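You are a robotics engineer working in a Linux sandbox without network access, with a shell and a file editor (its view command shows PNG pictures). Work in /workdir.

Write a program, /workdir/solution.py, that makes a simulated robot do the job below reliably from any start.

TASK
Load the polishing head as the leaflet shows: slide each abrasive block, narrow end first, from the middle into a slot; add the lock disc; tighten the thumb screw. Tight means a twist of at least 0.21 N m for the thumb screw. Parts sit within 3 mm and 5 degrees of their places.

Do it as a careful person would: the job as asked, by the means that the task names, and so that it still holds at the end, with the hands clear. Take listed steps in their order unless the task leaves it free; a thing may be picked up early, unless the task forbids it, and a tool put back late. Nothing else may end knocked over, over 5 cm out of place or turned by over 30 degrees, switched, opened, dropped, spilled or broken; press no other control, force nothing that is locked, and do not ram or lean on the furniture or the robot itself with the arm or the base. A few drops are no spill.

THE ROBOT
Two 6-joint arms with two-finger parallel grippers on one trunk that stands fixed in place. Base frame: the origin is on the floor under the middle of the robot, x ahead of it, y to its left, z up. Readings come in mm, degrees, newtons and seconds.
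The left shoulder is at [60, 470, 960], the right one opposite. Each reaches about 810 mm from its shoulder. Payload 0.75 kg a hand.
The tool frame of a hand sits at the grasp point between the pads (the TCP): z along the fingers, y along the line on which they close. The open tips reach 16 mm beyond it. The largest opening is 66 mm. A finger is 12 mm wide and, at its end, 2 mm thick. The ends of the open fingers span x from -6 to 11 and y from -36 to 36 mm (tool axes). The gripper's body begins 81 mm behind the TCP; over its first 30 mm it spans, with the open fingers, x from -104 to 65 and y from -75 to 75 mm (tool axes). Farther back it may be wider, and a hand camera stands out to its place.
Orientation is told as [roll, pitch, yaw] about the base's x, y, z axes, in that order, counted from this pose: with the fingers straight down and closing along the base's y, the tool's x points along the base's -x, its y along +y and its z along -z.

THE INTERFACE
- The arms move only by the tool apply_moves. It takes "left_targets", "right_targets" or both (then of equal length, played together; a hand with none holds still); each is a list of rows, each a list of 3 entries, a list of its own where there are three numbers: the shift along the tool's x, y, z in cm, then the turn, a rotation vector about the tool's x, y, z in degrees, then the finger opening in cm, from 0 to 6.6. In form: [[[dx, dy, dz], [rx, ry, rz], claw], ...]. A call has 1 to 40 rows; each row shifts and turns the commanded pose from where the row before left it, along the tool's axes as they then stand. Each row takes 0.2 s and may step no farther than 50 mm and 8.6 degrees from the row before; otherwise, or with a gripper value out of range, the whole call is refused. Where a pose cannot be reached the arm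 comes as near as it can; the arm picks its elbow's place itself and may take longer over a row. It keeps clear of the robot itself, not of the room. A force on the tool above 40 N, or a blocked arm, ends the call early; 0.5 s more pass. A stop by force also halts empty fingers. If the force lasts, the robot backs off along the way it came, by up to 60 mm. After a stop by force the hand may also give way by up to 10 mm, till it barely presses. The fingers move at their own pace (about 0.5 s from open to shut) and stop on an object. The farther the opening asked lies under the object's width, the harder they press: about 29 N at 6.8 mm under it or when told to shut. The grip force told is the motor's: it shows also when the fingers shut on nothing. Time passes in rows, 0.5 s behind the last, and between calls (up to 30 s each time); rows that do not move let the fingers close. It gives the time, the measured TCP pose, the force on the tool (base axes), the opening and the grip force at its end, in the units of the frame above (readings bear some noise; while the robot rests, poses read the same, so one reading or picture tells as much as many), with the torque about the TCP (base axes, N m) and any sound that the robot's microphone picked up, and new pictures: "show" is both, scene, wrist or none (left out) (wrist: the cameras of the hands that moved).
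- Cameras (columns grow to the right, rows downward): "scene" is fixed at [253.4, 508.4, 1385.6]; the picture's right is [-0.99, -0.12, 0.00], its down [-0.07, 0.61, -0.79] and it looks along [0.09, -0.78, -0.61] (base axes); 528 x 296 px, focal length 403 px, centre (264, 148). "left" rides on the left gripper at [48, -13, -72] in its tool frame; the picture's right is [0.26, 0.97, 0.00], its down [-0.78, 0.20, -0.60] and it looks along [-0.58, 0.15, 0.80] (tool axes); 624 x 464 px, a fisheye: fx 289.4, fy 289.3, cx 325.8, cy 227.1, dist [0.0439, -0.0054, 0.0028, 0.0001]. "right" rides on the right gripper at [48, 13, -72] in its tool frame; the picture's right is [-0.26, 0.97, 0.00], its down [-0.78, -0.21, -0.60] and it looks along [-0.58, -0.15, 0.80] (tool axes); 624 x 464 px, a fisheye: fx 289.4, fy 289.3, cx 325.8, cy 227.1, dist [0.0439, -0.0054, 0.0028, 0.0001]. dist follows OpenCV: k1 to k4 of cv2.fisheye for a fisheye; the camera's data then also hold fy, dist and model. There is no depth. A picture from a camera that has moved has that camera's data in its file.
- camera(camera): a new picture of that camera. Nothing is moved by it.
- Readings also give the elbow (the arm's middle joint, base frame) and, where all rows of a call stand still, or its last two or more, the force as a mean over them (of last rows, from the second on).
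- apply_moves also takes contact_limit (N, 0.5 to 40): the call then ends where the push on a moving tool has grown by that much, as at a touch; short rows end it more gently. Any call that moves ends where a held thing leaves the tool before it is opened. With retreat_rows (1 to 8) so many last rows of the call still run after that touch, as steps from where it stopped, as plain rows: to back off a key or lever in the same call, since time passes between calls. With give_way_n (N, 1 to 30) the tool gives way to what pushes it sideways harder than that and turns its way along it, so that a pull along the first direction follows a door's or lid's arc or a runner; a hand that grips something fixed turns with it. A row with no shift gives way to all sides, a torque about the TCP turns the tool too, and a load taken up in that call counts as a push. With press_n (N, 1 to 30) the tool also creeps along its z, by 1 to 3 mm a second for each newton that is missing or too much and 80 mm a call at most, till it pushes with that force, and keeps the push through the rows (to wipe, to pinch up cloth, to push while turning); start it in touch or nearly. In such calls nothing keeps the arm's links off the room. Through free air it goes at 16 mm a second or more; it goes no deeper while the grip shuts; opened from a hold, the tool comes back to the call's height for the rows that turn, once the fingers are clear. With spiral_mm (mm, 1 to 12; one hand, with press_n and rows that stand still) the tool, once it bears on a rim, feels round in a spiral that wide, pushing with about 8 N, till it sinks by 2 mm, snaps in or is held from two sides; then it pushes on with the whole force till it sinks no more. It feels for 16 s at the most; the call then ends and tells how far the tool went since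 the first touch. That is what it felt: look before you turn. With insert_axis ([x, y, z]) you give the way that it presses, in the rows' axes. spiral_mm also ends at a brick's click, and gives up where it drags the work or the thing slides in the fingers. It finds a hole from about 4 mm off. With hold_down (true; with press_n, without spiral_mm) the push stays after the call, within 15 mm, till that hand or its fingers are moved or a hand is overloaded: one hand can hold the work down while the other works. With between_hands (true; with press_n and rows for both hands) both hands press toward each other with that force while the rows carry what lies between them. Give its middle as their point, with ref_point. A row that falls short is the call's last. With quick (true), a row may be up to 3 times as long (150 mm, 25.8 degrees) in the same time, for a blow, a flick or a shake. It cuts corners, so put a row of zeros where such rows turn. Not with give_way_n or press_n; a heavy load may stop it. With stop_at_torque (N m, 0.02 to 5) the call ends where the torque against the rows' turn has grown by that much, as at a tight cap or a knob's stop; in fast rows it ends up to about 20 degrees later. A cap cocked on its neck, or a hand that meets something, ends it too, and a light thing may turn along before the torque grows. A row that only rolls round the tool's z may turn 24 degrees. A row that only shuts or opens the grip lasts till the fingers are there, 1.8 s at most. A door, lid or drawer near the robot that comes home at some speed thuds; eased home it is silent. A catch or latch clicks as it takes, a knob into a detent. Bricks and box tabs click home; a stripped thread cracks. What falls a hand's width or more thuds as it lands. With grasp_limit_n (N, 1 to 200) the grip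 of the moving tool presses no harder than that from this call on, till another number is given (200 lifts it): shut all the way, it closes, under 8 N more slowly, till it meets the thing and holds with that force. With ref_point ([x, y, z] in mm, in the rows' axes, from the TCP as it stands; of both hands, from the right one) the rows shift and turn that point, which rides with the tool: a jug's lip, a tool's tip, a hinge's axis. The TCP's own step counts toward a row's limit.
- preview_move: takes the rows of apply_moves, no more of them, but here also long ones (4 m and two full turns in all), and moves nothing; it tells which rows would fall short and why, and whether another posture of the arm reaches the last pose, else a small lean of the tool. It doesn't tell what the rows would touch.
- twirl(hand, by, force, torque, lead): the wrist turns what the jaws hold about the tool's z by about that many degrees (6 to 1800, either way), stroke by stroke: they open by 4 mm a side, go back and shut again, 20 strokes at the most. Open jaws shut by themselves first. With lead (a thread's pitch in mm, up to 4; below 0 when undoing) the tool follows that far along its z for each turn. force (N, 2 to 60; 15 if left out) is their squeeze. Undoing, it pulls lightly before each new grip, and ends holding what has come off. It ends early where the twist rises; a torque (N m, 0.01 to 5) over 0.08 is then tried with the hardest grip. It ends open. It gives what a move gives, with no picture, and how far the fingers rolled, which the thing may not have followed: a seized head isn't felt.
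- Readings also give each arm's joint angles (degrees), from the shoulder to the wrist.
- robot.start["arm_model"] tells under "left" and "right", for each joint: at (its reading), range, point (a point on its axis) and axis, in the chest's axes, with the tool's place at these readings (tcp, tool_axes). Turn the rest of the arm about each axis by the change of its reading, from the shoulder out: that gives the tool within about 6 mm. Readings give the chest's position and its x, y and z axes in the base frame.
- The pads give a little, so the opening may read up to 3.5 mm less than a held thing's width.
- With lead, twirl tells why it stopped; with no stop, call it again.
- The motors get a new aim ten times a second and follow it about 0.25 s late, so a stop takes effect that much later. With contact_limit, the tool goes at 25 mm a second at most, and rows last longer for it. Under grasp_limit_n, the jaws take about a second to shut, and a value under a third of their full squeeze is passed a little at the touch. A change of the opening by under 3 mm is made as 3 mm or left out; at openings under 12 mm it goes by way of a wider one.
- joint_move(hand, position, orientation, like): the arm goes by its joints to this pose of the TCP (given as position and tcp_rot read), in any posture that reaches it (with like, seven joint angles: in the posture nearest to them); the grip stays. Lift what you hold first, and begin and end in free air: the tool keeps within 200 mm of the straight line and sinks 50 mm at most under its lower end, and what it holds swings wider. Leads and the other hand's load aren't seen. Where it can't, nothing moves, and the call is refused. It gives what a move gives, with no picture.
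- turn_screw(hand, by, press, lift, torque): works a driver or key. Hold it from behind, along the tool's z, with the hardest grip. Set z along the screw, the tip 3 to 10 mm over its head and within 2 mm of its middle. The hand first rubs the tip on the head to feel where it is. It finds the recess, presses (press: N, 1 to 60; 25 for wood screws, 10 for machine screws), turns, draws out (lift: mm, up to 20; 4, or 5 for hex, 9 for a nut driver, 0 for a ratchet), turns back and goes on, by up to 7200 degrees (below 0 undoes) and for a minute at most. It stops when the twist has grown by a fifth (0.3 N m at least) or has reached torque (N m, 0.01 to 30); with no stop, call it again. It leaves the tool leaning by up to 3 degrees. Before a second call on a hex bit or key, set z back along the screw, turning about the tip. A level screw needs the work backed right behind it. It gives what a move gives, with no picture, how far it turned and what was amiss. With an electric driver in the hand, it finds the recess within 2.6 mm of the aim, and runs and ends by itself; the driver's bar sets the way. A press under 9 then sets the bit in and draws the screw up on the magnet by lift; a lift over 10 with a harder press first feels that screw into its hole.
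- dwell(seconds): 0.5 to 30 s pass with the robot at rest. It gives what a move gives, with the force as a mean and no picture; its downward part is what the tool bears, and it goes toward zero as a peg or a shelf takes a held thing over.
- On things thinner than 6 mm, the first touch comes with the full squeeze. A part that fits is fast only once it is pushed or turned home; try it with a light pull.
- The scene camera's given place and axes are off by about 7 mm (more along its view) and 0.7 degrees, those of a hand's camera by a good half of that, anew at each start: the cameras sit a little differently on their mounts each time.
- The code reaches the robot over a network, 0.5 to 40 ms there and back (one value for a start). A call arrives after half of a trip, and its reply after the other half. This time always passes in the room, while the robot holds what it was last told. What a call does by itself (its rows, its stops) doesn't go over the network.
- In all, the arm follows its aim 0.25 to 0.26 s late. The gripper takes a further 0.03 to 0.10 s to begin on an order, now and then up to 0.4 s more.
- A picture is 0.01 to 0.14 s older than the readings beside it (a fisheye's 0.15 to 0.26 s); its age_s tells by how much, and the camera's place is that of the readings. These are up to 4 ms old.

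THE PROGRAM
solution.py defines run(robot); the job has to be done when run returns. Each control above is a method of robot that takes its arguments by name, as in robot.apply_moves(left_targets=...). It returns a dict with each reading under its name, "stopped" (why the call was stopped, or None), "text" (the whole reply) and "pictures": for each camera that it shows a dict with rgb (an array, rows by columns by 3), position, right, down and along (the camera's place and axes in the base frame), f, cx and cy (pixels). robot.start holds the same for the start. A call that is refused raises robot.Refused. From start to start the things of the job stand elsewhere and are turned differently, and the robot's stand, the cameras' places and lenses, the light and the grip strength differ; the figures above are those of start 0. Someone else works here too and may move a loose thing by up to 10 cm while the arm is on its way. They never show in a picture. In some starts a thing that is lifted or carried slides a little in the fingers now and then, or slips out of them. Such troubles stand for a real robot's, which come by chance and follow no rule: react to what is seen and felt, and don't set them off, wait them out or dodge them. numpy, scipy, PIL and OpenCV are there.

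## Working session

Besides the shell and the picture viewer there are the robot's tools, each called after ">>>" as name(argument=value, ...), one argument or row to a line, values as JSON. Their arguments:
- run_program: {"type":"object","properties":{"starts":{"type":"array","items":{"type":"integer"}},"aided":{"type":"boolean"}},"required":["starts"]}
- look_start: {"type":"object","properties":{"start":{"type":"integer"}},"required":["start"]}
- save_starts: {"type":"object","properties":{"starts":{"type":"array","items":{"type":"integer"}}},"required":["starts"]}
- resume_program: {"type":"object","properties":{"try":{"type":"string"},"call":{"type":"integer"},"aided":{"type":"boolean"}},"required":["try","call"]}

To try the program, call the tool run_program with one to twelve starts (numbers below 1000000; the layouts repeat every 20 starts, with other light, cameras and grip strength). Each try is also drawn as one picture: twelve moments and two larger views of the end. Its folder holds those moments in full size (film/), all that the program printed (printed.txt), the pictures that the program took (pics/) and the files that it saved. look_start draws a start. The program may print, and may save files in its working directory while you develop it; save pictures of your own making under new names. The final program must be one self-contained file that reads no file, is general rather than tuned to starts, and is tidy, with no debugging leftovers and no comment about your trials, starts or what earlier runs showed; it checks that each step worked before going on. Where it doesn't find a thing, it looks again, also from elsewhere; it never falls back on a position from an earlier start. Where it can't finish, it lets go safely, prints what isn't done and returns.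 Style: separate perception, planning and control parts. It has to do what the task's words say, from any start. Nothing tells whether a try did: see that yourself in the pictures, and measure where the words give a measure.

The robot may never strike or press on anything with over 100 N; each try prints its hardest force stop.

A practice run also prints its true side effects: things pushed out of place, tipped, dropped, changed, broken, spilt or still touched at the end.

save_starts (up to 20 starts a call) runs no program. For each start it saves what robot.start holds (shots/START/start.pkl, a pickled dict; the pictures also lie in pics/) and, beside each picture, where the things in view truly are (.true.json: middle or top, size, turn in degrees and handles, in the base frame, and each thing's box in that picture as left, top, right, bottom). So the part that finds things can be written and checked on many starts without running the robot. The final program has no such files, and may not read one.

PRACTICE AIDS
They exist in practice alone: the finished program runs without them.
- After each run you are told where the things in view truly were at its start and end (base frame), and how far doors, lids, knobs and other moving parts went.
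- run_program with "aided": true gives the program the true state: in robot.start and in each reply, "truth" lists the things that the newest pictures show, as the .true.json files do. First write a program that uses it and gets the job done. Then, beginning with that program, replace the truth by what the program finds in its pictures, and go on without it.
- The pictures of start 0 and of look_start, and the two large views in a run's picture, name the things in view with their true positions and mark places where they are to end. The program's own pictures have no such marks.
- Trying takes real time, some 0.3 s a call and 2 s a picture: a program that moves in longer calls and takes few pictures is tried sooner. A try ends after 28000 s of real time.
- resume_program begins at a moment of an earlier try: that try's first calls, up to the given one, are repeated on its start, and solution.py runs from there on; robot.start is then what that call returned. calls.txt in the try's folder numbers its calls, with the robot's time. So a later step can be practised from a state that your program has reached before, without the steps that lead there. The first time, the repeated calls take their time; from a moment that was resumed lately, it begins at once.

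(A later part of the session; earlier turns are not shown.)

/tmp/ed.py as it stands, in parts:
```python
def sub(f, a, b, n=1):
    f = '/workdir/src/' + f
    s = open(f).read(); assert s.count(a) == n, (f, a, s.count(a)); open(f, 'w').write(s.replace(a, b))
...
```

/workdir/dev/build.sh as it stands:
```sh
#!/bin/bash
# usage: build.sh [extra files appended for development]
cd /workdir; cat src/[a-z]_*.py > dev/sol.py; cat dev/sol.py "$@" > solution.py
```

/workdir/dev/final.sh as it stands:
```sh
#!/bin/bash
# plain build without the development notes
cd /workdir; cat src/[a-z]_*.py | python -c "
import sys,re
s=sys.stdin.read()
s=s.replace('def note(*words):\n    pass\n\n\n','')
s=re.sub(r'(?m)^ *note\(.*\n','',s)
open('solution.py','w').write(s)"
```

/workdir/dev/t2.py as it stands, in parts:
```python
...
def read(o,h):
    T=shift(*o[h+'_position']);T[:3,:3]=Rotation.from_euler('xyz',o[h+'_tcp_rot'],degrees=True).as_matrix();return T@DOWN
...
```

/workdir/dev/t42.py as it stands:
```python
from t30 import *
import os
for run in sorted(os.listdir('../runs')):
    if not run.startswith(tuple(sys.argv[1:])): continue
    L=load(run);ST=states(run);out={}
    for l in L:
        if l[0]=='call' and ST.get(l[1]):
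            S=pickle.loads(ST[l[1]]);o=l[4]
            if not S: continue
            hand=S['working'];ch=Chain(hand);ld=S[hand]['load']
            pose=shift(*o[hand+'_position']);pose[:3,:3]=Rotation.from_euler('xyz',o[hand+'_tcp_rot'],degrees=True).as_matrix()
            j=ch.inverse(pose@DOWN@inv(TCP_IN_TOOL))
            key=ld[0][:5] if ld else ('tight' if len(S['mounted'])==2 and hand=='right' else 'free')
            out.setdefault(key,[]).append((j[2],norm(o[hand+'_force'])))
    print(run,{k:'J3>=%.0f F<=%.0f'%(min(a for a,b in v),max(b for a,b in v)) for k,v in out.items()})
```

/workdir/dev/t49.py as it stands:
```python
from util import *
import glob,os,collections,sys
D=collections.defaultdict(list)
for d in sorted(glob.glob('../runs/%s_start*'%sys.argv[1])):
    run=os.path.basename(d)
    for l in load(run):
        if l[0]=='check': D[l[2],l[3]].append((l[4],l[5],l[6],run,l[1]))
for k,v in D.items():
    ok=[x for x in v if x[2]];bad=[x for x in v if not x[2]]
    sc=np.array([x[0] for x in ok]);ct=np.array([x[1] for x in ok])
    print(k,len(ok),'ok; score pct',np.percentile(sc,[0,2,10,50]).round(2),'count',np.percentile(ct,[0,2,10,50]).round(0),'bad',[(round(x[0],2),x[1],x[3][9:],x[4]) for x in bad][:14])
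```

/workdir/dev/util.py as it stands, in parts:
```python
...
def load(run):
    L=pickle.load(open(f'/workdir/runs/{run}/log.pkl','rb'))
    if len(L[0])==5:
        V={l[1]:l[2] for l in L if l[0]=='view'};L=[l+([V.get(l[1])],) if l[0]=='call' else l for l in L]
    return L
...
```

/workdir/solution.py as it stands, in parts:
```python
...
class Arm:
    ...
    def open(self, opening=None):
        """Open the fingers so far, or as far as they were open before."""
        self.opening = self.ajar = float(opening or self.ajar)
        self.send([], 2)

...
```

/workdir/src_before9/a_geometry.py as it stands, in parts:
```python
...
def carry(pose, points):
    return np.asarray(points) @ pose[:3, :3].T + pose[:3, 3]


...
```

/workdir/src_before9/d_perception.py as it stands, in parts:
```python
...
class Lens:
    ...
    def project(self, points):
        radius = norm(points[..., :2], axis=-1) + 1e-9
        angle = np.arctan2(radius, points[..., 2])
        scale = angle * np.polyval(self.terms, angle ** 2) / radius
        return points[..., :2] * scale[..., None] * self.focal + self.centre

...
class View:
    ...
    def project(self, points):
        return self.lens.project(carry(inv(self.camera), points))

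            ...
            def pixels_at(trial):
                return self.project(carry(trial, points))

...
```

View /workdir/runs/051_start59/film.png

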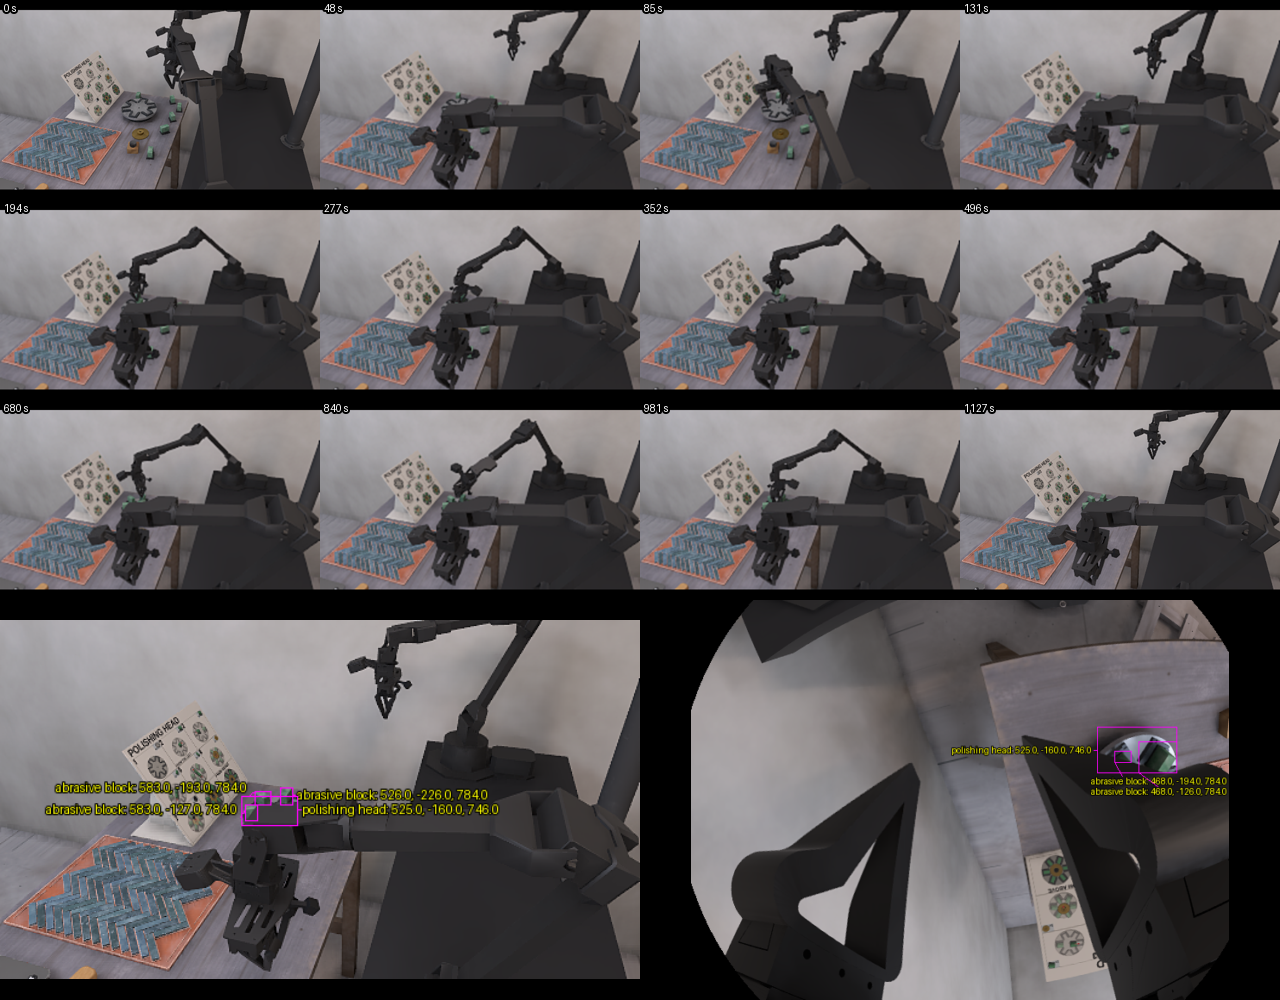

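```bash
cd /workdir/dev; export OMP_NUM_THREADS=1; python t49.py 051; python t42.py 051 | tail -20 | cut -c1-200
```

```text
('find_head', 'head') 132 ok; score pct [0.63 0.65 0.68 0.73] count [290. 378. 400. 425.] bad []
('take', 'abrasive block') 177 ok; score pct [0.43 0.46 0.52 0.68] count [173. 208. 220. 247.] bad []
('locate', 'abrasive block') 216 ok; score pct [0.53 0.58 0.66 0.74] count [145. 154. 174. 212.] bad []
('take', 'lock disc') 36 ok; score pct [0.69 0.7  0.73 0.86] count [270. 278. 286. 308.] bad []
('locate', 'lock disc') 12 ok; score pct [0.69 0.69 0.71 0.77] count [267. 268. 271. 290.] bad []
('take', 'screw holder') 16 ok; score pct [0.49 0.5  0.52 0.68] count [232. 232. 234. 260.] bad []
('take', 'thumb screw') 25 ok; score pct [0.47 0.53 0.64 0.72] count [153. 157. 166. 189.] bad []
('see_mounted', 'lock disc') 39 ok; score pct [0.66 0.66 0.71 0.82] count [187. 207. 228. 264.] bad []
('locate', 'thumb screw') 12 ok; score pct [0.49 0.5  0.53 0.63] count [176. 178. 187. 196.] bad []
('see_mounted', 'thumb screw') 102 ok; score pct [0.51 0.52 0.6  0.68] count [138. 144. 152. 180.] bad []
051_start170 {'free': 'J3>=35 F<=26', 'abras': 'J3>=39 F<=25', 'lock ': 'J3>=46 F<=24', 'screw': 'J3>=52 F<=17', 'thumb': 'J3>=54 F<=19', 'tight': 'J3>=43 F<=23'}
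051_start58 {'free': 'J3>=28 F<=22', 'abras': 'J3>=44 F<=18', 'lock ': 'J3>=48 F<=25', 'thumb': 'J3>=45 F<=19', 'tight': 'J3>=48 F<=19'}
051_start59 {'free': 'J3>=27 F<=22', 'abras': 'J3>=49 F<=17', 'lock ': 'J3>=39 F<=18', 'thumb': 'J3>=42 F<=14', 'tight': 'J3>=52 F<=20'}
051_start60 {'free': 'J3>=33 F<=23', 'abras': 'J3>=45 F<=12', 'lock ': 'J3>=59 F<=16', 'thumb': 'J3>=42 F<=19', 'tight': 'J3>=81 F<=13'}
051_start61 {'free': 'J3>=28 F<=24', 'abras': 'J3>=40 F<=19', 'lock ': 'J3>=38 F<=19', 'screw': 'J3>=60 F<=17', 'thumb': 'J3>=72 F<=15', 'tight': 'J3>=55 F<=17'}
051_start62 {'free': 'J3>=33 F<=21', 'abras': 'J3>=40 F<=19', 'lock ': 'J3>=39 F<=22', 'thumb': 'J3>=42 F<=23', 'tight': 'J3>=55 F<=17'}
051_start63 {'free': 'J3>=42 F<=23', 'abras': 'J3>=63 F<=14', 'lock ': 'J3>=55 F<=18', 'thumb': 'J3>=42 F<=12', 'tight': 'J3>=80 F<=12'}
051_start64 {'free': 'J3>=35 F<=21', 'abras': 'J3>=47 F<=23', 'lock ': 'J3>=47 F<=18', 'thumb': 'J3>=47 F<=21', 'tight': 'J3>=74 F<=14'}
051_start66 {'free': 'J3>=28 F<=19', 'abras': 'J3>=52 F<=13', 'lock ': 'J3>=57 F<=12', 'thumb': 'J3>=43 F<=14', 'tight': 'J3>=85 F<=11'}
051_start77 {'free': 'J3>=38 F<=22', 'abras': 'J3>=48 F<=17', 'lock ': 'J3>=43 F<=19', 'thumb': 'J3>=37 F<=13', 'tight': 'J3>=71 F<=12'}
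051_start85 {'free': 'J3>=34 F<=24', 'abras': 'J3>=37 F<=20', 'lock ': 'J3>=47 F<=24', 'screw': 'J3>=57 F<=15', 'thumb': 'J3>=57 F<=16', 'tight': 'J3>=49 F<=22'}
051_start94 {'free': 'J3>=28 F<=21', 'abras': 'J3>=34 F<=19', 'lock ': 'J3>=52 F<=20', 'screw': 'J3>=58 F<=15', 'thumb': 'J3>=70 F<=13', 'tight': 'J3>=36 F<=21'}
```

```bash
cd /workdir/dev; export OMP_NUM_THREADS=1; cat > t54.py <<'E'
from util import *
import glob,os,sys,collections
C=collections.Counter();T=collections.Counter();runs=0;slippy=0;TS=collections.Counter()
for d in sorted(glob.glob('../runs/0[345]?_start*')):
    run=os.path.basename(d)
    if not os.path.exists(d+'/log.pkl'): continue
    L=load(run)
    if not any(l[0]=='note' and l[1].startswith('calibrated') for l in L[:600]): continue
    runs+=1;kind=None;n=0;mine=[];t=collections.Counter();row=[]
    for l in L:
        if l[0]=='call': n=l[1]
        if l[0]=='note':
            if l[1].startswith('take'): kind=l[1].split('[')[0].split(None,2)[2].strip()
            if l[1].startswith('  shut'): t[kind]+=1
            if l[1].startswith('!!') and ('left the' in l[1]): C[kind]+=1;mine.append((kind[:6],n))
    T+=t
    if mine: slippy+=1;TS+=t;print(run,mine)
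    load.cache_clear()
print(runs,slippy,C,T,TS)
E
python t54.py
```

```text
042_start30 [('lock d', 470), ('lock d', 494)]
042_start31 [('abrasi', 80)]
042_start32 [('abrasi', 158), ('lock d', 304)]
042_start33 [('abrasi', 132), ('screw ', 412)]
043_start24 [('lock d', 285)]
044_start110 [('abrasi', 66), ('screw ', 462)]
044_start130 [('abrasi', 147)]
044_start40 [('abrasi', 226)]
044_start73 [('thumb ', 348)]
047_start48 [('abrasi', 172)]
047_start52 [('abrasi', 153), ('abrasi', 209)]
047_start56 [('abrasi', 142), ('lock d', 322), ('lock d', 357)]
051_start59 [('abrasi', 129), ('abrasi', 182), ('lock d', 328)]
051_start94 [('abrasi', 196), ('lock d', 358)]
60 14 Counter({'abrasive block': 13, 'lock disc': 8, 'screw holder': 2, 'thumb screw': 1}) Counter({'abrasive block': 432, 'lock disc': 99, 'thumb screw': 61, 'screw holder': 44}) Counter({'abrasive block': 113, 'lock disc': 31, 'screw holder': 16, 'thumb screw': 15})
```

```bash
cd /workdir; export OMP_NUM_THREADS=1; dev/final.sh; wc -l solution.py; awk 'length>120{print FILENAME": "FNR": "length}' solution.py; grep -n "note\b\|note(\|truth\|pickle\|open(\"\|start [0-9]\|trial\|debug\|TODO" solution.py; python - <<'E'
import ast,collections,re
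src=open('/workdir/solution.py').read();t=ast.parse(src)
defs=set()
for n in ast.walk(t):
    if isinstance(n,(ast.FunctionDef,ast.ClassDef)): defs.add(n.name)
    if isinstance(n,ast.Name) and isinstance(n.ctx,ast.Store): defs.add(n.id)
    if isinstance(n,ast.Attribute) and isinstance(n.ctx,ast.Store): defs.add(n.attr)
used=set()
for n in ast.walk(t):
    if isinstance(n,ast.Name) and isinstance(n.ctx,ast.Load): used.add(n.id)
    if isinstance(n,ast.Attribute) and isinstance(n.ctx,ast.Load): used.add(n.attr)
print('unused',defs-used)
for f in ast.walk(t):
    if isinstance(f,ast.FunctionDef):
        st={n.id for n in ast.walk(f) if isinstance(n,ast.Name) and isinstance(n.ctx,ast.Store)}|{a.arg for a in f.args.args}
        ld={n.id for n in ast.walk(f) if isinstance(n,ast.Name) and isinstance(n.ctx,ast.Load)}
        if st-ld-{'_','self'}: print(f.name,st-ld)
E
grep -n "^# [A-Z]" solution.py; sed -n '/^# The job/,/def use/p' solution.py; tail -c 300 solution.py | cat -A | tail -4; grep -n -B3 "^# =====" solution.py | head -60
```

```text
1858 solution.py
476:            def pixels_at(trial):
477:                return self.project(carry(trial, points))
unused {'_', '__init__'}
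20:# Geometry
82:# Models of the parts and the hand
267:# Arm kinematics
321:# Perception
826:# Planning
861:# Grasps for turning over what has fallen, and the tilts at which a part is let go and then comes to rest.
869:# The open hand astride a block, with one fingertip low on its wide end.
1102:# Control
1363:# The job
# The job
# ======================================================================================

class Job:
    def __init__(self, robot):
        self.left, self.right = Arm(robot, "left"), Arm(robot, "right")
        self.scene = self.planner = None
        self.working = self.left
        self.calibrated = self.tight = False
        self.holder_home = None

    # ---- moving and looking ----

    def use(self, arm):
    job.work()$
    job.withdraw()$
    for description, _ in job.open_steps():$
        print(f"Not done: {description}")$
16-from scipy.optimize import least_squares
17-from scipy.spatial.transform import Rotation
18-
19:# ======================================================================================
20-# Geometry
21:# ======================================================================================
--
78-    return norm(a[:2, 3] - b[:2, 3])
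79-
80-
81:# ======================================================================================
82-# Models of the parts and the hand
83:# ======================================================================================
--
263-KINDS = (BLOCKS, DISCS, HOLDERS, SCREWS)
264-
265-
266:# ======================================================================================
267-# Arm kinematics
268:# ======================================================================================
--
317-        return np.r_[arm, np.degrees(wrist)]
318-
319-
320:# ======================================================================================
321-# Perception
322:# ======================================================================================
--
822-                    self.parts.remove(part)
823-
824-
825:# ======================================================================================
826-# Planning
827:# ======================================================================================
--
1098-    return [start @ nudge(share * whole) for share in eased(rows)] if rows > 1e-3 else []
1099-
1100-
1101:# ======================================================================================
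1102-# Control
1103:# ======================================================================================
--
1359-                self.arm.shut(200 if bearing else self.RUNNING_GRIP)
1360-        self.hardest = max(self.hardest, *felt)
1361-
1362:# ======================================================================================
1363-# The job
1364:# ======================================================================================
```

```bash
cd /tmp; cat > e3.py <<'E'
from ed import *
sub('d_perception.py','''            def pixels_at(trial):
                return self.project(carry(trial, points))
''','''            def pixels_at(at):
                return self.project(carry(at, points))
''')
sub('a_geometry.py','''from scipy.spatial.transform import Rotation

''','''from scipy.spatial.transform import Rotation


''')
p='/workdir/src/g_control.py';s=open(p).read();open(p,'w').write(s.rstrip('\n')+'\n\n\n')
E
python e3.py; cd /workdir; dev/final.sh; python -c "import ast;ast.parse(open('solution.py').read())"; grep -n -B3 "^# The job" solution.py; sed -n '/def tighten/,/def return_holder/p' solution.py; cp solution.py dev/final_candidate1.py; md5sum solution.py
```

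```text
1362-
1363-
1364-# ======================================================================================
1365:# The job
    def tighten(self):
        """Turn the knob clockwise, stroke by stroke, until the wrist feels it tight."""
        arm, scene = self.right, self.scene

        def knob():
            x, y, z = scene.head[:3, 3]
            return shift(x, y, z + scene.mounted[SCREWS][2, 3]) @ turn("z", bearing_of(arm, scene.head[:3, 3]))

        def find_knob():
            if not any(scene.see_mounted(view, SCREWS) for view in self.looks_at_head(arm)):
                del scene.mounted[SCREWS]
                raise Setback("the screw is not in its place")

        grasp, half = self.planner.stroke(arm, knob())
        if grasp is None:
            raise Setback("the knob is out of reach")
        self.use(arm)
        self.go(arm, shift(z=HOVER) @ knob() @ turn("z", half) @ grasp.pose)
        arm.open(grasp.opening)
        wrist = Wrist(arm, grasp)
        wrist.feel_friction()
        wrist.roll(-wrist.rolled)
        find_knob()
        self.go(arm, knob() @ turn("z", half) @ grasp.pose)
        for _ in range(1500 // half):
            scene.see_mounted(self.look_at_head(arm), SCREWS)
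            arm.settle(knob() @ turn("z", half) @ grasp.pose, 1.0)
            wrist.stroke(2 * half)
            arm.open()
            if wrist.hardest > Wrist.ENOUGH:
                break
            wrist.roll(-wrist.rolled)
        arm.line(shift(z=HOVER) @ arm.tool, 15.0)
        find_knob()
        if wrist.hardest < Wrist.ENOUGH or scene.mounted[SCREWS][2, 3] > HUB_HEIGHT + 3.5:
            raise Setback("the screw did not come tight on the disc")
        print(f"The thumb screw is tight at {wrist.hardest:.2f} N m")
        self.tight = True

    def return_holder(self):
fad176908e1322f9bff124e56ba9b583  solution.py
```

>>> run_program(
  starts=[67,68,69,71,72,75,76,78,93,105,190,201],
)

```text
start 67: the program ran to its end; ended at 1066 s after 528 calls; force stops 0; side effects: none; picture: runs/052_start67/film.png
truly, at the start (base frame, mm): abrasive block middle [457.0, 163.0, 740.0], turned -97.0 degrees; abrasive block middle [371.0, -17.0, 740.0], turned 47.0 degrees; abrasive block middle [356.0, -108.0, 740.0], turned -68.0 degrees; abrasive block middle [360.0, -174.0, 740.0], turned -88.0 degrees; abrasive block middle [349.0, -310.0, 740.0], turned -145.0 degrees; abrasive block middle [530.0, -326.0, 740.0], turned 51.0 degrees; lock disc middle [480.0, 4.0, 729.0], turned -87.0 degrees; thumb screw middle [447.0, 93.0, 744.0], turned -93.0 degrees; screw holder middle [447.0, 93.0, 734.0], turned -90.0 degrees; polishing head middle [525.0, -160.0, 746.0], turned -90.0 degrees; laid stone strip middle [603.0, 52.0, 728.0], turned 44.0 degrees; laid stone strip middle [616.0, 104.0, 728.0], turned -46.0 degrees; laid stone strip middle [605.0, 157.0, 728.0], turned 44.0 degrees; laid stone strip middle [627.0, 51.0, 728.0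], turned 44.0 degrees; laid stone strip middle [629.0, 156.0, 728.0], turned 44.0 degrees; laid stone strip middle [640.0, 103.0, 728.0], turned -46.0 degrees
truly, at the end (base frame, mm): abrasive block middle [468.0, -194.0, 784.0], turned -150.0 degrees; abrasive block middle [582.0, -126.0, 784.0], turned 30.0 degrees; abrasive block middle [526.0, -94.0, 784.0], turned 90.0 degrees; abrasive block middle [583.0, -193.0, 784.0], turned -30.0 degrees; abrasive block middle [524.0, -227.0, 784.0], turned -90.0 degrees; abrasive block middle [468.0, -127.0, 784.0], turned 150.0 degrees; lock disc middle [525.0, -160.0, 773.0], turned 64.0 degrees; thumb screw middle [525.0, -160.0, 779.0], turned 172.0 degrees; polishing head middle [525.0, -160.0, 746.0], turned -90.0 degrees
The thumb screw is tight at 0.32 N m

start 68: the program ran to its end; ended at 943 s after 438 calls; force stops 0; side effects: none; picture: runs/052_start68/film.png
truly, at the start (base frame, mm): abrasive block middle [317.0, 148.0, 740.0], turned -74.0 degrees; abrasive block middle [288.0, 64.0, 740.0], turned 50.0 degrees; abrasive block middle [299.0, -23.0, 740.0], turned 96.0 degrees; abrasive block middle [296.0, -140.0, 740.0], turned 14.0 degrees; abrasive block middle [317.0, -274.0, 740.0], turned -173.0 degrees; abrasive block middle [389.0, -294.0, 740.0], turned 36.0 degrees; lock disc middle [404.0, 53.0, 729.0], turned -91.0 degrees; thumb screw middle [449.0, 155.0, 744.0], turned -92.0 degrees; screw holder middle [449.0, 155.0, 734.0], turned -89.0 degrees; laid stone strip middle [553.0, 102.0, 728.0], turned 44.0 degrees; polishing head middle [475.0, -110.0, 746.0], turned -90.0 degrees; laid stone strip middle [566.0, 154.0, 728.0], turned -46.0 degrees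; laid stone strip middle [577.0, 101.0, 728.0], turned 44.0 degrees; laid stone strip middle [555.0, 207.0, 728.0], turned 44.0 degrees; laid stone strip middle [590.0, 153.0, 728.0], turned -46.0 degrees; laid stone strip middle [601.0, 101.0, 728.0], turned 44.0 degrees
truly, at the end (base frame, mm): abrasive block middle [417.0, -143.0, 784.0], turned -151.0 degrees; abrasive block middle [533.0, -143.0, 784.0], turned -30.0 degrees; abrasive block middle [476.0, -44.0, 784.0], turned 90.0 degrees; abrasive block middle [418.0, -76.0, 784.0], turned 150.0 degrees; abrasive block middle [475.0, -177.0, 784.0], turned -90.0 degrees; abrasive block middle [533.0, -77.0, 784.0], turned 30.0 degrees; lock disc middle [475.0, -110.0, 773.0], turned -61.0 degrees; thumb screw middle [475.0, -110.0, 779.0], turned -58.0 degrees; broken stone strip middle [533.0, 478.0, 724.0], turned -28.0 degrees; laid stone strip middle [571.0, 364.0, 728.0], turned -46.0 degrees; laid stone strip middle [558.0, 312.0, 728.0], turned 44.0 degrees; laid stone strip middle [595.0, 364.0, 728.0], turned -46.0 degrees; polishing head middle [475.0, -110.0, 746.0], turned -90.0 degrees; laid stone strip middle [581.0, 312.0, 728.0], turned 44.0 degrees; screw holder middle [449.0, 155.0, 734.0], turned -89.0 degrees
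The thumb screw is tight at 0.47 N m

start 69: the program ran to its end; ended at 995 s after 505 calls; force stops 0; side effects: none; picture: runs/052_start69/film.png
truly, at the start (base frame, mm): abrasive block middle [288.0, 96.0, 740.0], turned -74.0 degrees; abrasive block middle [305.0, 14.0, 740.0], turned -33.0 degrees; abrasive block middle [285.0, -85.0, 740.0], turned -99.0 degrees; abrasive block middle [332.0, -183.0, 740.0], turned -13.0 degrees; abrasive block middle [295.0, -277.0, 740.0], turned 9.0 degrees; abrasive block middle [341.0, -336.0, 740.0], turned -7.0 degrees; lock disc middle [415.0, 5.0, 729.0], turned -82.0 degrees; thumb screw middle [400.0, 124.0, 744.0], turned -105.0 degrees; screw holder middle [400.0, 124.0, 734.0], turned -102.0 degrees; laid stone strip middle [553.0, 52.0, 728.0], turned 44.0 degrees; polishing head middle [475.0, -160.0, 746.0], turned -90.0 degrees; laid stone strip middle [577.0, 51.0, 728.0], turned 44.0 degrees; laid stone strip middle [566.0, 104.0, 728.0], turned -46.0 degrees; laid stone strip middle [555.0, 157.0, 728.0], turned 44.0 degrees; laid stone strip middle [590.0, 103.0, 728.0], turned -46.0 degrees; laid stone strip middle [601.0, 51.0, 728.0], turned 44.0 degrees
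truly, at the end (base frame, mm): abrasive block middle [417.0, -193.0, 784.0], turned -150.0 degrees; abrasive block middle [533.0, -193.0, 784.0], turned -30.0 degrees; abrasive block middle [475.0, -227.0, 784.0], turned -90.0 degrees; abrasive block middle [476.0, -94.0, 784.0], turned 90.0 degrees; abrasive block middle [533.0, -127.0, 784.0], turned 30.0 degrees; abrasive block middle [418.0, -126.0, 784.0], turned 150.0 degrees; lock disc middle [475.0, -160.0, 773.0], turned 74.0 degrees; thumb screw middle [475.0, -160.0, 779.0], turned -37.0 degrees; polishing head middle [475.0, -160.0, 746.0], turned -90.0 degrees; laid stone strip middle [571.0, 314.0, 728.0], turned -46.0 degrees; laid stone strip middle [558.0, 262.0, 728.0], turned 44.0 degrees; laid stone strip middle [595.0, 314.0, 728.0], turned -46.0 degrees; nail brush middle [645.0, 455.0, 737.0], turned -98.0 degrees; laid stone strip middle [581.0, 262.0, 728.0], turned 44.0 degrees
Setback: the right arm was stopped: stopped in row 8 (right hand): the held thing left the tool; the commanded pose is now the measured one
The thumb screw is tight at 0.44 N m

start 71: the program ran to its end; ended at 1033 s after 491 calls; force stops 0; side effects: none; picture: runs/052_start71/film.png
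truly, at the start (base frame, mm): abrasive block middle [295.0, 55.0, 740.0], turned -94.0 degrees; abrasive block middle [269.0, -40.0, 740.0], turned 18.0 degrees; abrasive block middle [371.0, -39.0, 740.0], turned -69.0 degrees; abrasive block middle [276.0, -168.0, 740.0], turned 92.0 degrees; abrasive block middle [258.0, -310.0, 740.0], turned -26.0 degrees; abrasive block middle [348.0, -366.0, 740.0], turned 42.0 degrees; lock disc middle [331.0, 157.0, 729.0], turned -109.0 degrees; thumb screw middle [409.0, 60.0, 744.0], turned -90.0 degrees; polishing head middle [425.0, -210.0, 746.0], turned -90.0 degrees; screw holder middle [409.0, 60.0, 734.0], turned -87.0 degrees; laid stone strip middle [505.0, 107.0, 728.0], turned 44.0 degrees; leaflet middle [700.0, -242.0, 853.0], turned -89.0 degrees; laid stone strip middle [516.0, 54.0, 728.0], turned -46.0 degrees; laid stone strip middle [518.0, 159.0, 728.0], turned -46.0 degrees; laid stone strip middle [503.0, 2.0, 728.0], turned 44.0 degrees; laid stone strip middle [529.0, 106.0, 728.0], turned 44.0 degrees
truly, at the end (base frame, mm): abrasive block middle [482.0, -176.0, 784.0], turned 30.0 degrees; abrasive block middle [425.0, -144.0, 784.0], turned 90.0 degrees; abrasive block middle [426.0, -277.0, 784.0], turned -90.0 degrees; abrasive block middle [368.0, -177.0, 784.0], turned 150.0 degrees; abrasive block middle [367.0, -243.0, 784.0], turned -150.0 degrees; abrasive block middle [483.0, -243.0, 784.0], turned -30.0 degrees; lock disc middle [426.0, -210.0, 773.0], turned 164.0 degrees; thumb screw middle [425.0, -210.0, 779.0], turned -98.0 degrees; polishing head middle [425.0, -210.0, 746.0], turned -90.0 degrees; broken stone strip middle [483.0, 378.0, 724.0], turned -28.0 degrees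; nail brush middle [595.0, 405.0, 737.0], turned -98.0 degrees; laid stone strip middle [521.0, 264.0, 728.0], turned -46.0 degrees; laid stone strip middle [545.0, 264.0, 728.0], turned -46.0 degrees; laid stone strip middle [508.0, 212.0, 728.0], turned 44.0 degrees; laid stone strip middle [568.0, 263.0, 728.0], turned -46.0 degrees
The thumb screw is tight at 0.44 N m

start 72: the program ran to its end; ended at 993 s after 485 calls; force stops 0; side effects: none; picture: runs/052_start72/film.png
truly, at the start (base frame, mm): abrasive block middle [351.0, 149.0, 740.0], turned -83.0 degrees; abrasive block middle [313.0, 35.0, 740.0], turned 135.0 degrees; abrasive block middle [300.0, -49.0, 740.0], turned -102.0 degrees; abrasive block middle [302.0, -112.0, 740.0], turned -94.0 degrees; abrasive block middle [299.0, -211.0, 740.0], turned 22.0 degrees; abrasive block middle [442.0, -263.0, 740.0], turned -109.0 degrees; lock disc middle [429.0, 57.0, 729.0], turned -3.0 degrees; thumb screw middle [457.0, 179.0, 744.0], turned -95.0 degrees; polishing head middle [475.0, -110.0, 746.0], turned -90.0 degrees; screw holder middle [457.0, 179.0, 734.0], turned -92.0 degrees; laid stone strip middle [553.0, 102.0, 728.0], turned 44.0 degrees; laid stone strip middle [566.0, 154.0, 728.0], turned -46.0 degrees; laid stone strip middle [577.0, 101.0, 728.0], turned 44.0 degrees; laid stone strip middle [555.0, 207.0, 728.0], turned 44.0 degrees; laid stone strip middle [590.0, 153.0, 728.0], turned -46.0 degrees; laid stone strip middle [601.0, 101.0, 728.0], turned 44.0 degrees
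truly, at the end (base frame, mm): abrasive block middle [418.0, -143.0, 784.0], turned -150.0 degrees; abrasive block middle [417.0, -77.0, 784.0], turned 150.0 degrees; abrasive block middle [533.0, -143.0, 784.0], turned -30.0 degrees; abrasive block middle [475.0, -44.0, 784.0], turned 90.0 degrees; abrasive block middle [532.0, -76.0, 784.0], turned 30.0 degrees; abrasive block middle [475.0, -176.0, 784.0], turned -90.0 degrees; lock disc middle [476.0, -111.0, 773.0], turned -36.0 degrees; thumb screw middle [475.0, -110.0, 779.0], turned -32.0 degrees; laid stone strip middle [571.0, 364.0, 728.0], turned -46.0 degrees; laid stone strip middle [558.0, 312.0, 728.0], turned 44.0 degrees; laid stone strip middle [595.0, 364.0, 728.0], turned -46.0 degrees; laid stone strip middle [581.0, 312.0, 728.0], turned 44.0 degrees; screw holder middle [457.0, 179.0, 734.0], turned -92.0 degrees; polishing head middle [475.0, -110.0, 746.0], turned -90.0 degrees; laid stone strip middle [618.0, 363.0, 728.0], turned -46.0 degrees; laid stone strip middle [568.0, 259.0, 728.0], turned -46.0 degrees
The thumb screw is tight at 0.40 N m

start 75: the program ran to its end; ended at 947 s after 442 calls; force stops 0; side effects: none; picture: runs/052_start75/film.png
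truly, at the start (base frame, mm): abrasive block middle [357.0, 106.0, 740.0], turned -48.0 degrees; abrasive block middle [357.0, -12.0, 740.0], turned -14.0 degrees; abrasive block middle [360.0, -81.0, 740.0], turned -14.0 degrees; abrasive block middle [343.0, -148.0, 740.0], turned 9.0 degrees; abrasive block middle [352.0, -236.0, 740.0], turned 116.0 degrees; abrasive block middle [569.0, -305.0, 740.0], turned 2.0 degrees; lock disc middle [467.0, 1.0, 729.0], turned -93.0 degrees; thumb screw middle [457.0, 118.0, 744.0], turned -94.0 degrees; screw holder middle [457.0, 118.0, 734.0], turned -91.0 degrees; polishing head middle [525.0, -160.0, 746.0], turned -90.0 degrees; laid stone strip middle [603.0, 52.0, 728.0], turned 44.0 degrees; laid stone strip middle [605.0, 157.0, 728.0], turned 44.0 degrees; laid stone strip middle [616.0, 104.0, 728.0], turned -46.0 degrees; laid stone strip middle [627.0, 51.0, 728.0], turned 44.0 degrees; laid stone strip middle [629.0, 157.0, 728.0], turned 44.0 degrees; laid stone strip middle [618.0, 209.0, 728.0], turned -46.0 degrees
truly, at the end (base frame, mm): abrasive block middle [467.0, -193.0, 784.0], turned -150.0 degrees; abrasive block middle [583.0, -193.0, 784.0], turned -30.0 degrees; abrasive block middle [468.0, -127.0, 784.0], turned 150.0 degrees; abrasive block middle [526.0, -93.0, 784.0], turned 90.0 degrees; abrasive block middle [525.0, -226.0, 784.0], turned -90.0 degrees; abrasive block middle [583.0, -126.0, 784.0], turned 30.0 degrees; lock disc middle [525.0, -160.0, 773.0], turned -122.0 degrees; thumb screw middle [525.0, -160.0, 779.0], turned -112.0 degrees; broken stone strip middle [583.0, 429.0, 724.0], turned -28.0 degrees; polishing head middle [525.0, -160.0, 746.0], turned -90.0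 degrees
The thumb screw is tight at 0.36 N m

start 76: the program ran to its end; ended at 1029 s after 485 calls; force stops 0; side effects: none; picture: runs/052_start76/film.png
truly, at the start (base frame, mm): abrasive block middle [350.0, 116.0, 740.0], turned -67.0 degrees; abrasive block middle [350.0, 46.0, 740.0], turned 39.0 degrees; abrasive block middle [381.0, -52.0, 740.0], turned -79.0 degrees; abrasive block middle [384.0, -143.0, 740.0], turned -63.0 degrees; abrasive block middle [340.0, -259.0, 740.0], turned 2.0 degrees; abrasive block middle [429.0, -318.0, 740.0], turned 140.0 degrees; lock disc middle [482.0, 4.0, 729.0], turned -93.0 degrees; thumb screw middle [490.0, 96.0, 744.0], turned -79.0 degrees; screw holder middle [490.0, 96.0, 734.0], turned -76.0 degrees; polishing head middle [525.0, -160.0, 746.0], turned -90.0 degrees; laid stone strip middle [603.0, 52.0, 728.0], turned 44.0 degrees; laid stone strip middle [616.0, 104.0, 728.0], turned -46.0 degrees; laid stone strip middle [605.0, 157.0, 728.0], turned 44.0 degrees; laid stone strip middle [627.0, 51.0, 728.0], turned 44.0 degrees; laid stone strip middle [640.0, 104.0, 728.0], turned -46.0 degrees; laid stone strip middle [629.0, 157.0, 728.0], turned 44.0 degrees
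truly, at the end (base frame, mm): abrasive block middle [467.0, -193.0, 784.0], turned -150.0 degrees; abrasive block middle [582.0, -126.0, 784.0], turned 30.0 degrees; abrasive block middle [468.0, -126.0, 784.0], turned 150.0 degrees; abrasive block middle [583.0, -193.0, 784.0], turned -30.0 degrees; abrasive block middle [525.0, -226.0, 784.0], turned -89.0 degrees; abrasive block middle [525.0, -94.0, 784.0], turned 90.0 degrees; lock disc middle [525.0, -160.0, 773.0], turned 56.0 degrees; thumb screw middle [525.0, -160.0, 779.0], turned -58.0 degrees; broken stone strip middle [583.0, 429.0, 724.0], turned -28.0 degrees; polishing head middle [525.0, -160.0, 746.0], turned -90.0 degrees
The thumb screw is tight at 0.42 N m

start 78: the program ran to its end; ended at 1089 s after 508 calls; force stops 0; side effects: none; picture: runs/052_start78/film.png
truly, at the start (base frame, mm): abrasive block middle [362.0, 114.0, 740.0], turned -54.0 degrees; abrasive block middle [379.0, -20.0, 740.0], turned -142.0 degrees; abrasive block middle [357.0, -98.0, 740.0], turned -88.0 degrees; abrasive block middle [359.0, -187.0, 740.0], turned -58.0 degrees; abrasive block middle [338.0, -327.0, 740.0], turned -111.0 degrees; abrasive block middle [427.0, -327.0, 740.0], turned 25.0 degrees; lock disc middle [478.0, 4.0, 729.0], turned -81.0 degrees; thumb screw middle [479.0, 115.0, 744.0], turned -85.0 degrees; polishing head middle [525.0, -160.0, 746.0], turned -90.0 degrees; screw holder middle [479.0, 115.0, 734.0], turned -82.0 degrees
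truly, at the end (base frame, mm): abrasive block middle [467.0, -193.0, 784.0], turned -150.0 degrees; abrasive block middle [468.0, -126.0, 784.0], turned 150.0 degrees; abrasive block middle [525.0, -94.0, 784.0], turned 90.0 degrees; abrasive block middle [583.0, -193.0, 784.0], turned -30.0 degrees; abrasive block middle [525.0, -226.0, 784.0], turned -90.0 degrees; abrasive block middle [582.0, -126.0, 784.0], turned 30.0 degrees; lock disc middle [526.0, -160.0, 773.0], turned 132.0 degrees; thumb screw middle [525.0, -160.0, 779.0], turned -50.0 degrees; broken stone strip middle [583.0, 429.0, 724.0], turned -28.0 degrees; polishing head middle [525.0, -160.0, 746.0], turned -90.0 degrees
Setback: the right arm was stopped: stopped in row 7 (right hand): the held thing left the tool; the commanded pose is now the measured one
The thumb screw is tight at 0.36 N m

start 93: the program ran to its end; ended at 1277 s after 600 calls; force stops 0; side effects: none; picture: runs/052_start93/film.png
truly, at the start (base frame, mm): abrasive block middle [367.0, 95.0, 740.0], turned -70.0 degrees; abrasive block middle [333.0, 20.0, 740.0], turned 22.0 degrees; abrasive block middle [359.0, -124.0, 740.0], turned -89.0 degrees; abrasive block middle [329.0, -195.0, 740.0], turned -165.0 degrees; abrasive block middle [370.0, -291.0, 740.0], turned 29.0 degrees; abrasive block middle [480.0, -323.0, 740.0], turned 14.0 degrees; lock disc middle [458.0, 0.0, 729.0], turned -90.0 degrees; thumb screw middle [473.0, 139.0, 744.0], turned -83.0 degrees; polishing head middle [525.0, -160.0, 746.0], turned -90.0 degrees; screw holder middle [473.0, 139.0, 734.0], turned -80.0 degrees
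truly, at the end (base frame, mm): abrasive block middle [583.0, -127.0, 784.0], turned 30.0 degrees; abrasive block middle [583.0, -193.0, 784.0], turned -30.0 degrees; abrasive block middle [526.0, -94.0, 784.0], turned 90.0 degrees; abrasive block middle [467.0, -193.0, 784.0], turned -150.0 degrees; abrasive block middle [468.0, -126.0, 784.0], turned 149.0 degrees; abrasive block middle [525.0, -226.0, 784.0], turned -90.0 degrees; lock disc middle [526.0, -160.0, 773.0], turned 179.0 degrees; thumb screw middle [525.0, -160.0, 779.0], turned -22.0 degrees; broken stone strip middle [583.0, 428.0, 724.0], turned -28.0 degrees; polishing head middle [525.0, -160.0, 746.0], turned -90.0 degrees
Setback: the right arm was stopped: stopped in row 10 (right hand): the held thing left the tool; the commanded pose is now the measured one
The thumb screw is tight at 0.45 N m

start 105: the program ran to its end; ended at 1322 s after 639 calls; force stops 0; side effects: none; picture: runs/052_start105/film.png
truly, at the start (base frame, mm): abrasive block middle [393.0, 186.0, 740.0], turned -69.0 degrees; abrasive block middle [360.0, 100.0, 740.0], turned 29.0 degrees; abrasive block middle [373.0, -9.0, 740.0], turned 4.0 degrees; abrasive block middle [330.0, -74.0, 740.0], turned -82.0 degrees; abrasive block middle [346.0, -268.0, 740.0], turned 156.0 degrees; abrasive block middle [364.0, -192.0, 740.0], turned -54.0 degrees; lock disc middle [462.0, 55.0, 729.0], turned -83.0 degrees; thumb screw middle [472.0, 181.0, 744.0], turned -78.0 degrees; polishing head middle [525.0, -110.0, 746.0], turned -90.0 degrees; screw holder middle [472.0, 181.0, 734.0], turned -75.0 degrees
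truly, at the end (base frame, mm): abrasive block middle [467.0, -143.0, 784.0], turned -150.0 degrees; abrasive block middle [583.0, -77.0, 784.0], turned 30.0 degrees; abrasive block middle [525.0, -43.0, 784.0], turned 90.0 degrees; abrasive block middle [525.0, -176.0, 784.0], turned -90.0 degrees; abrasive block middle [583.0, -143.0, 784.0], turned -30.0 degrees; abrasive block middle [468.0, -76.0, 784.0], turned 150.0 degrees; lock disc middle [526.0, -109.0, 773.0], turned -165.0 degrees; thumb screw middle [525.0, -110.0, 779.0], turned -119.0 degrees; broken stone strip middle [583.0, 479.0, 724.0], turned -28.0 degrees; screw holder middle [473.0, 180.0, 734.0], turned -75.0 degrees; laid stone strip middle [621.0, 365.0, 728.0], turned -46.0 degrees
Setback: the abrasive block is not where it should be
Setback: the right arm was stopped: stopped in row 9 (right hand): the held thing left the tool; the commanded pose is now the measured one
The thumb screw is tight at 0.36 N m

start 190: the program ran to its end; ended at 1446 s after 798 calls; force stops 0; side effects: none; picture: runs/052_start190/film.png
truly, at the start (base frame, mm): abrasive block middle [438.0, 180.0, 740.0], turned -106.0 degrees; abrasive block middle [405.0, 25.0, 740.0], turned -96.0 degrees; abrasive block middle [389.0, -70.0, 740.0], turned -89.0 degrees; abrasive block middle [422.0, -136.0, 740.0], turned -98.0 degrees; abrasive block middle [509.0, -260.0, 740.0], turned 159.0 degrees; abrasive block middle [647.0, -276.0, 740.0], turned 130.0 degrees; lock disc middle [515.0, 56.0, 729.0], turned -166.0 degrees; thumb screw middle [547.0, 195.0, 744.0], turned -108.0 degrees; polishing head middle [575.0, -110.0, 746.0], turned -90.0 degrees; screw holder middle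 [547.0, 195.0, 734.0], turned -105.0 degrees; laid stone strip middle [653.0, 102.0, 728.0], turned 44.0 degrees; laid stone strip middle [666.0, 154.0, 728.0], turned -46.0 degrees; laid stone strip middle [677.0, 101.0, 728.0], turned 44.0 degrees; laid stone strip middle [655.0, 207.0, 728.0], turned 44.0 degrees
truly, at the end (base frame, mm): abrasive block middle [518.0, -144.0, 784.0], turned -150.0 degrees; abrasive block middle [632.0, -144.0, 784.0], turned -30.0 degrees; abrasive block middle [575.0, -176.0, 784.0], turned -89.0 degrees; abrasive block middle [575.0, -44.0, 784.0], turned 90.0 degrees; abrasive block middle [517.0, -77.0, 784.0], turned 150.0 degrees; abrasive block middle [632.0, -76.0, 784.0], turned 30.0 degrees; lock disc middle [575.0, -110.0, 773.0], turned -135.0 degrees; thumb screw middle [575.0, -110.0, 779.0], turned 179.0 degrees; broken stone strip middle [633.0, 478.0, 724.0], turned -28.0 degrees
Setback: the block does not stand in line with its slot
Setback: the block does not stand in line with its slot
Setback: the block does not stand in line with its slot
The thumb screw is tight at 0.40 N m

start 201: the program ran to its end; ended at 1047 s after 500 calls; force stops 0; side effects: none; picture: runs/052_start201/film.png
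truly, at the start (base frame, mm): abrasive block middle [358.0, 179.0, 740.0], turned -112.0 degrees; abrasive block middle [301.0, 83.0, 740.0], turned -121.0 degrees; abrasive block middle [326.0, -39.0, 740.0], turned -73.0 degrees; abrasive block middle [301.0, -160.0, 740.0], turned -123.0 degrees; abrasive block middle [307.0, -277.0, 740.0], turned 84.0 degrees; abrasive block middle [416.0, -275.0, 740.0], turned -18.0 degrees; lock disc middle [412.0, 59.0, 729.0], turned -84.0 degrees; thumb screw middle [446.0, 161.0, 744.0], turned -116.0 degrees; screw holder middle [446.0, 161.0, 734.0], turned -113.0 degrees; polishing head middle [475.0, -110.0, 746.0], turned -90.0 degrees; laid stone strip middle [553.0, 102.0, 728.0], turned 44.0 degrees; laid stone strip middle [566.0, 154.0, 728.0], turned -46.0 degrees; laid stone strip middle [555.0, 207.0, 728.0], turned 44.0 degrees; laid stone strip middle [577.0, 101.0, 728.0], turned 44.0 degrees; laid stone strip middle [590.0, 153.0, 728.0], turned -46.0 degrees; laid stone strip middle [579.0, 206.0, 728.0], turned 44.0 degrees
truly, at the end (base frame, mm): abrasive block middle [417.0, -143.0, 784.0], turned -150.0 degrees; abrasive block middle [532.0, -77.0, 784.0], turned 30.0 degrees; abrasive block middle [533.0, -143.0, 784.0], turned -30.0 degrees; abrasive block middle [418.0, -76.0, 784.0], turned 150.0 degrees; abrasive block middle [476.0, -44.0, 784.0], turned 90.0 degrees; abrasive block middle [474.0, -177.0, 784.0], turned -90.0 degrees; lock disc middle [475.0, -110.0, 773.0], turned -113.0 degrees; thumb screw middle [475.0, -110.0, 779.0], turned -87.0 degrees; broken stone strip middle [533.0, 478.0, 724.0], turned -28.0 degrees; laid stone strip middle [571.0, 364.0, 728.0], turned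 -46.0 degrees; laid stone strip middle [558.0, 312.0, 728.0], turned 44.0 degrees; polishing head middle [475.0, -110.0, 746.0], turned -90.0 degrees; laid stone strip middle [595.0, 364.0, 728.0], turned -46.0 degrees; laid stone strip middle [581.0, 312.0, 728.0], turned 44.0 degrees; screw holder middle [446.0, 161.0, 734.0], turned -113.0 degrees
The thumb screw is tight at 0.41 N m
```

```bash
cd /workdir; dev/build.sh dev/dbg.py; ls runs/052_start190 runs/052_start190/pics | head -20; grep -c . runs/052_start190/calls.txt
```

```text
runs/052_start190:
calls.txt
film
film.png
pics
printed.txt
solution.py

runs/052_start190/pics:
000_left.json
000_left.png
000_right.json
000_right.png
000_scene.json
000_scene.png
005_right.json
005_right.png
008_right.json
008_right.png
011_right.json
798
```

>>> run_program(
  starts=[190,105],
)

```text
start 190: the program ran to its end; ended at 1366 s after 755 calls; force stops 0; side effects: none; picture: runs/053_start190/film.png
truly, at the start (base frame, mm): abrasive block middle [438.0, 180.0, 740.0], turned -106.0 degrees; abrasive block middle [405.0, 25.0, 740.0], turned -96.0 degrees; abrasive block middle [389.0, -70.0, 740.0], turned -89.0 degrees; abrasive block middle [422.0, -136.0, 740.0], turned -98.0 degrees; abrasive block middle [509.0, -260.0, 740.0], turned 159.0 degrees; abrasive block middle [647.0, -276.0, 740.0], turned 130.0 degrees; lock disc middle [515.0, 56.0, 729.0], turned -166.0 degrees; thumb screw middle [547.0, 195.0, 744.0], turned -108.0 degrees; polishing head middle [575.0, -110.0, 746.0], turned -90.0 degrees; screw holder middle [547.0, 195.0, 734.0], turned -105.0 degrees; laid stone strip middle [653.0, 102.0, 728.0], turned 44.0 degrees; laid stone strip middle [666.0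, 154.0, 728.0], turned -46.0 degrees; laid stone strip middle [677.0, 101.0, 728.0], turned 44.0 degrees; laid stone strip middle [655.0, 207.0, 728.0], turned 44.0 degrees
truly, at the end (base frame, mm): abrasive block middle [517.0, -143.0, 784.0], turned -150.0 degrees; abrasive block middle [633.0, -143.0, 784.0], turned -30.0 degrees; abrasive block middle [575.0, -176.0, 784.0], turned -89.0 degrees; abrasive block middle [576.0, -44.0, 784.0], turned 90.0 degrees; abrasive block middle [518.0, -76.0, 784.0], turned 149.0 degrees; abrasive block middle [633.0, -77.0, 784.0], turned 30.0 degrees; lock disc middle [576.0, -110.0, 773.0], turned -136.0 degrees; thumb screw middle [575.0, -110.0, 779.0], turned -148.0 degrees; broken stone strip middle [633.0, 478.0, 724.0], turned -28.0 degrees
  #85 STOP stopped in row 38 (right hand): the held thing left the tool; the commanded pose is now the measured one
85 !! the right arm was stopped: stopped in row 38 (right hand): the held thing left the tool; the commanded pose is now the measured one
Setback: the right arm was stopped: stopped in row 38 (right hand): the held thing left the tool; the commanded pose is now the measured one
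The thumb screw is tight at 0.37 N m
calls 755 robot time 1366.2 cpu 62

start 105: the program ran to its end; ended at 1268 s after 623 calls; force stops 0; side effects: none; picture: runs/053_start105/film.png
truly, at the start (base frame, mm): abrasive block middle [393.0, 186.0, 740.0], turned -69.0 degrees; abrasive block middle [360.0, 100.0, 740.0], turned 29.0 degrees; abrasive block middle [373.0, -9.0, 740.0], turned 4.0 degrees; abrasive block middle [330.0, -74.0, 740.0], turned -82.0 degrees; abrasive block middle [346.0, -268.0, 740.0], turned 156.0 degrees; abrasive block middle [364.0, -192.0, 740.0], turned -54.0 degrees; lock disc middle [462.0, 55.0, 729.0], turned -83.0 degrees; thumb screw middle [472.0, 181.0, 744.0], turned -78.0 degrees; polishing head middle [525.0, -110.0, 746.0], turned -90.0 degrees; screw holder middle [472.0, 181.0, 734.0], turned -75.0 degrees
truly, at the end (base frame, mm): abrasive block middle [467.0, -143.0, 784.0], turned -150.0 degrees; abrasive block middle [583.0, -77.0, 784.0], turned 30.0 degrees; abrasive block middle [526.0, -43.0, 784.0], turned 90.0 degrees; abrasive block middle [525.0, -176.0, 784.0], turned -90.0 degrees; abrasive block middle [583.0, -143.0, 784.0], turned -30.0 degrees; abrasive block middle [468.0, -76.0, 784.0], turned 150.0 degrees; lock disc middle [526.0, -109.0, 773.0], turned -105.0 degrees; thumb screw middle [525.0, -110.0, 779.0], turned 22.0 degrees; broken stone strip middle [583.0, 479.0, 724.0], turned -28.0 degrees; screw holder middle [472.0, 180.0, 734.0], turned -75.0 degrees; laid stone strip middle [621.0, 365.0, 728.0], turned -46.0 degrees
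  #226 STOP stopped in row 8 (left hand): the held thing left the tool; the commanded pose is now the measured one
226 !! the left arm was stopped: stopped in row 8 (left hand): the held thing left the tool; the commanded pose is now the measured one
Setback: the left arm was stopped: stopped in row 8 (left hand): the held thing left the tool; the commanded pose is now the measured one
  #295 STOP stopped in row 5 (left hand): the held thing left the tool; the commanded pose is now the measured one
295 !! the left arm was stopped: stopped in row 5 (left hand): the held thing left the tool; the commanded pose is now the measured one
Setback: the left arm was stopped: stopped in row 5 (left hand): the held thing left the tool; the commanded pose is now the measured one
  #309 STOP stopped in row 9 (left hand): the held thing left the tool; the commanded pose is now the measured one
309 !! the left arm was stopped: stopped in row 9 (left hand): the held thing left the tool; the commanded pose is now the measured one
Setback: the left arm was stopped: stopped in row 9 (left hand): the held thing left the tool; the commanded pose is now the measured one
The thumb screw is tight at 0.37 N m
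calls 623 robot time 1267.8 cpu 71
```

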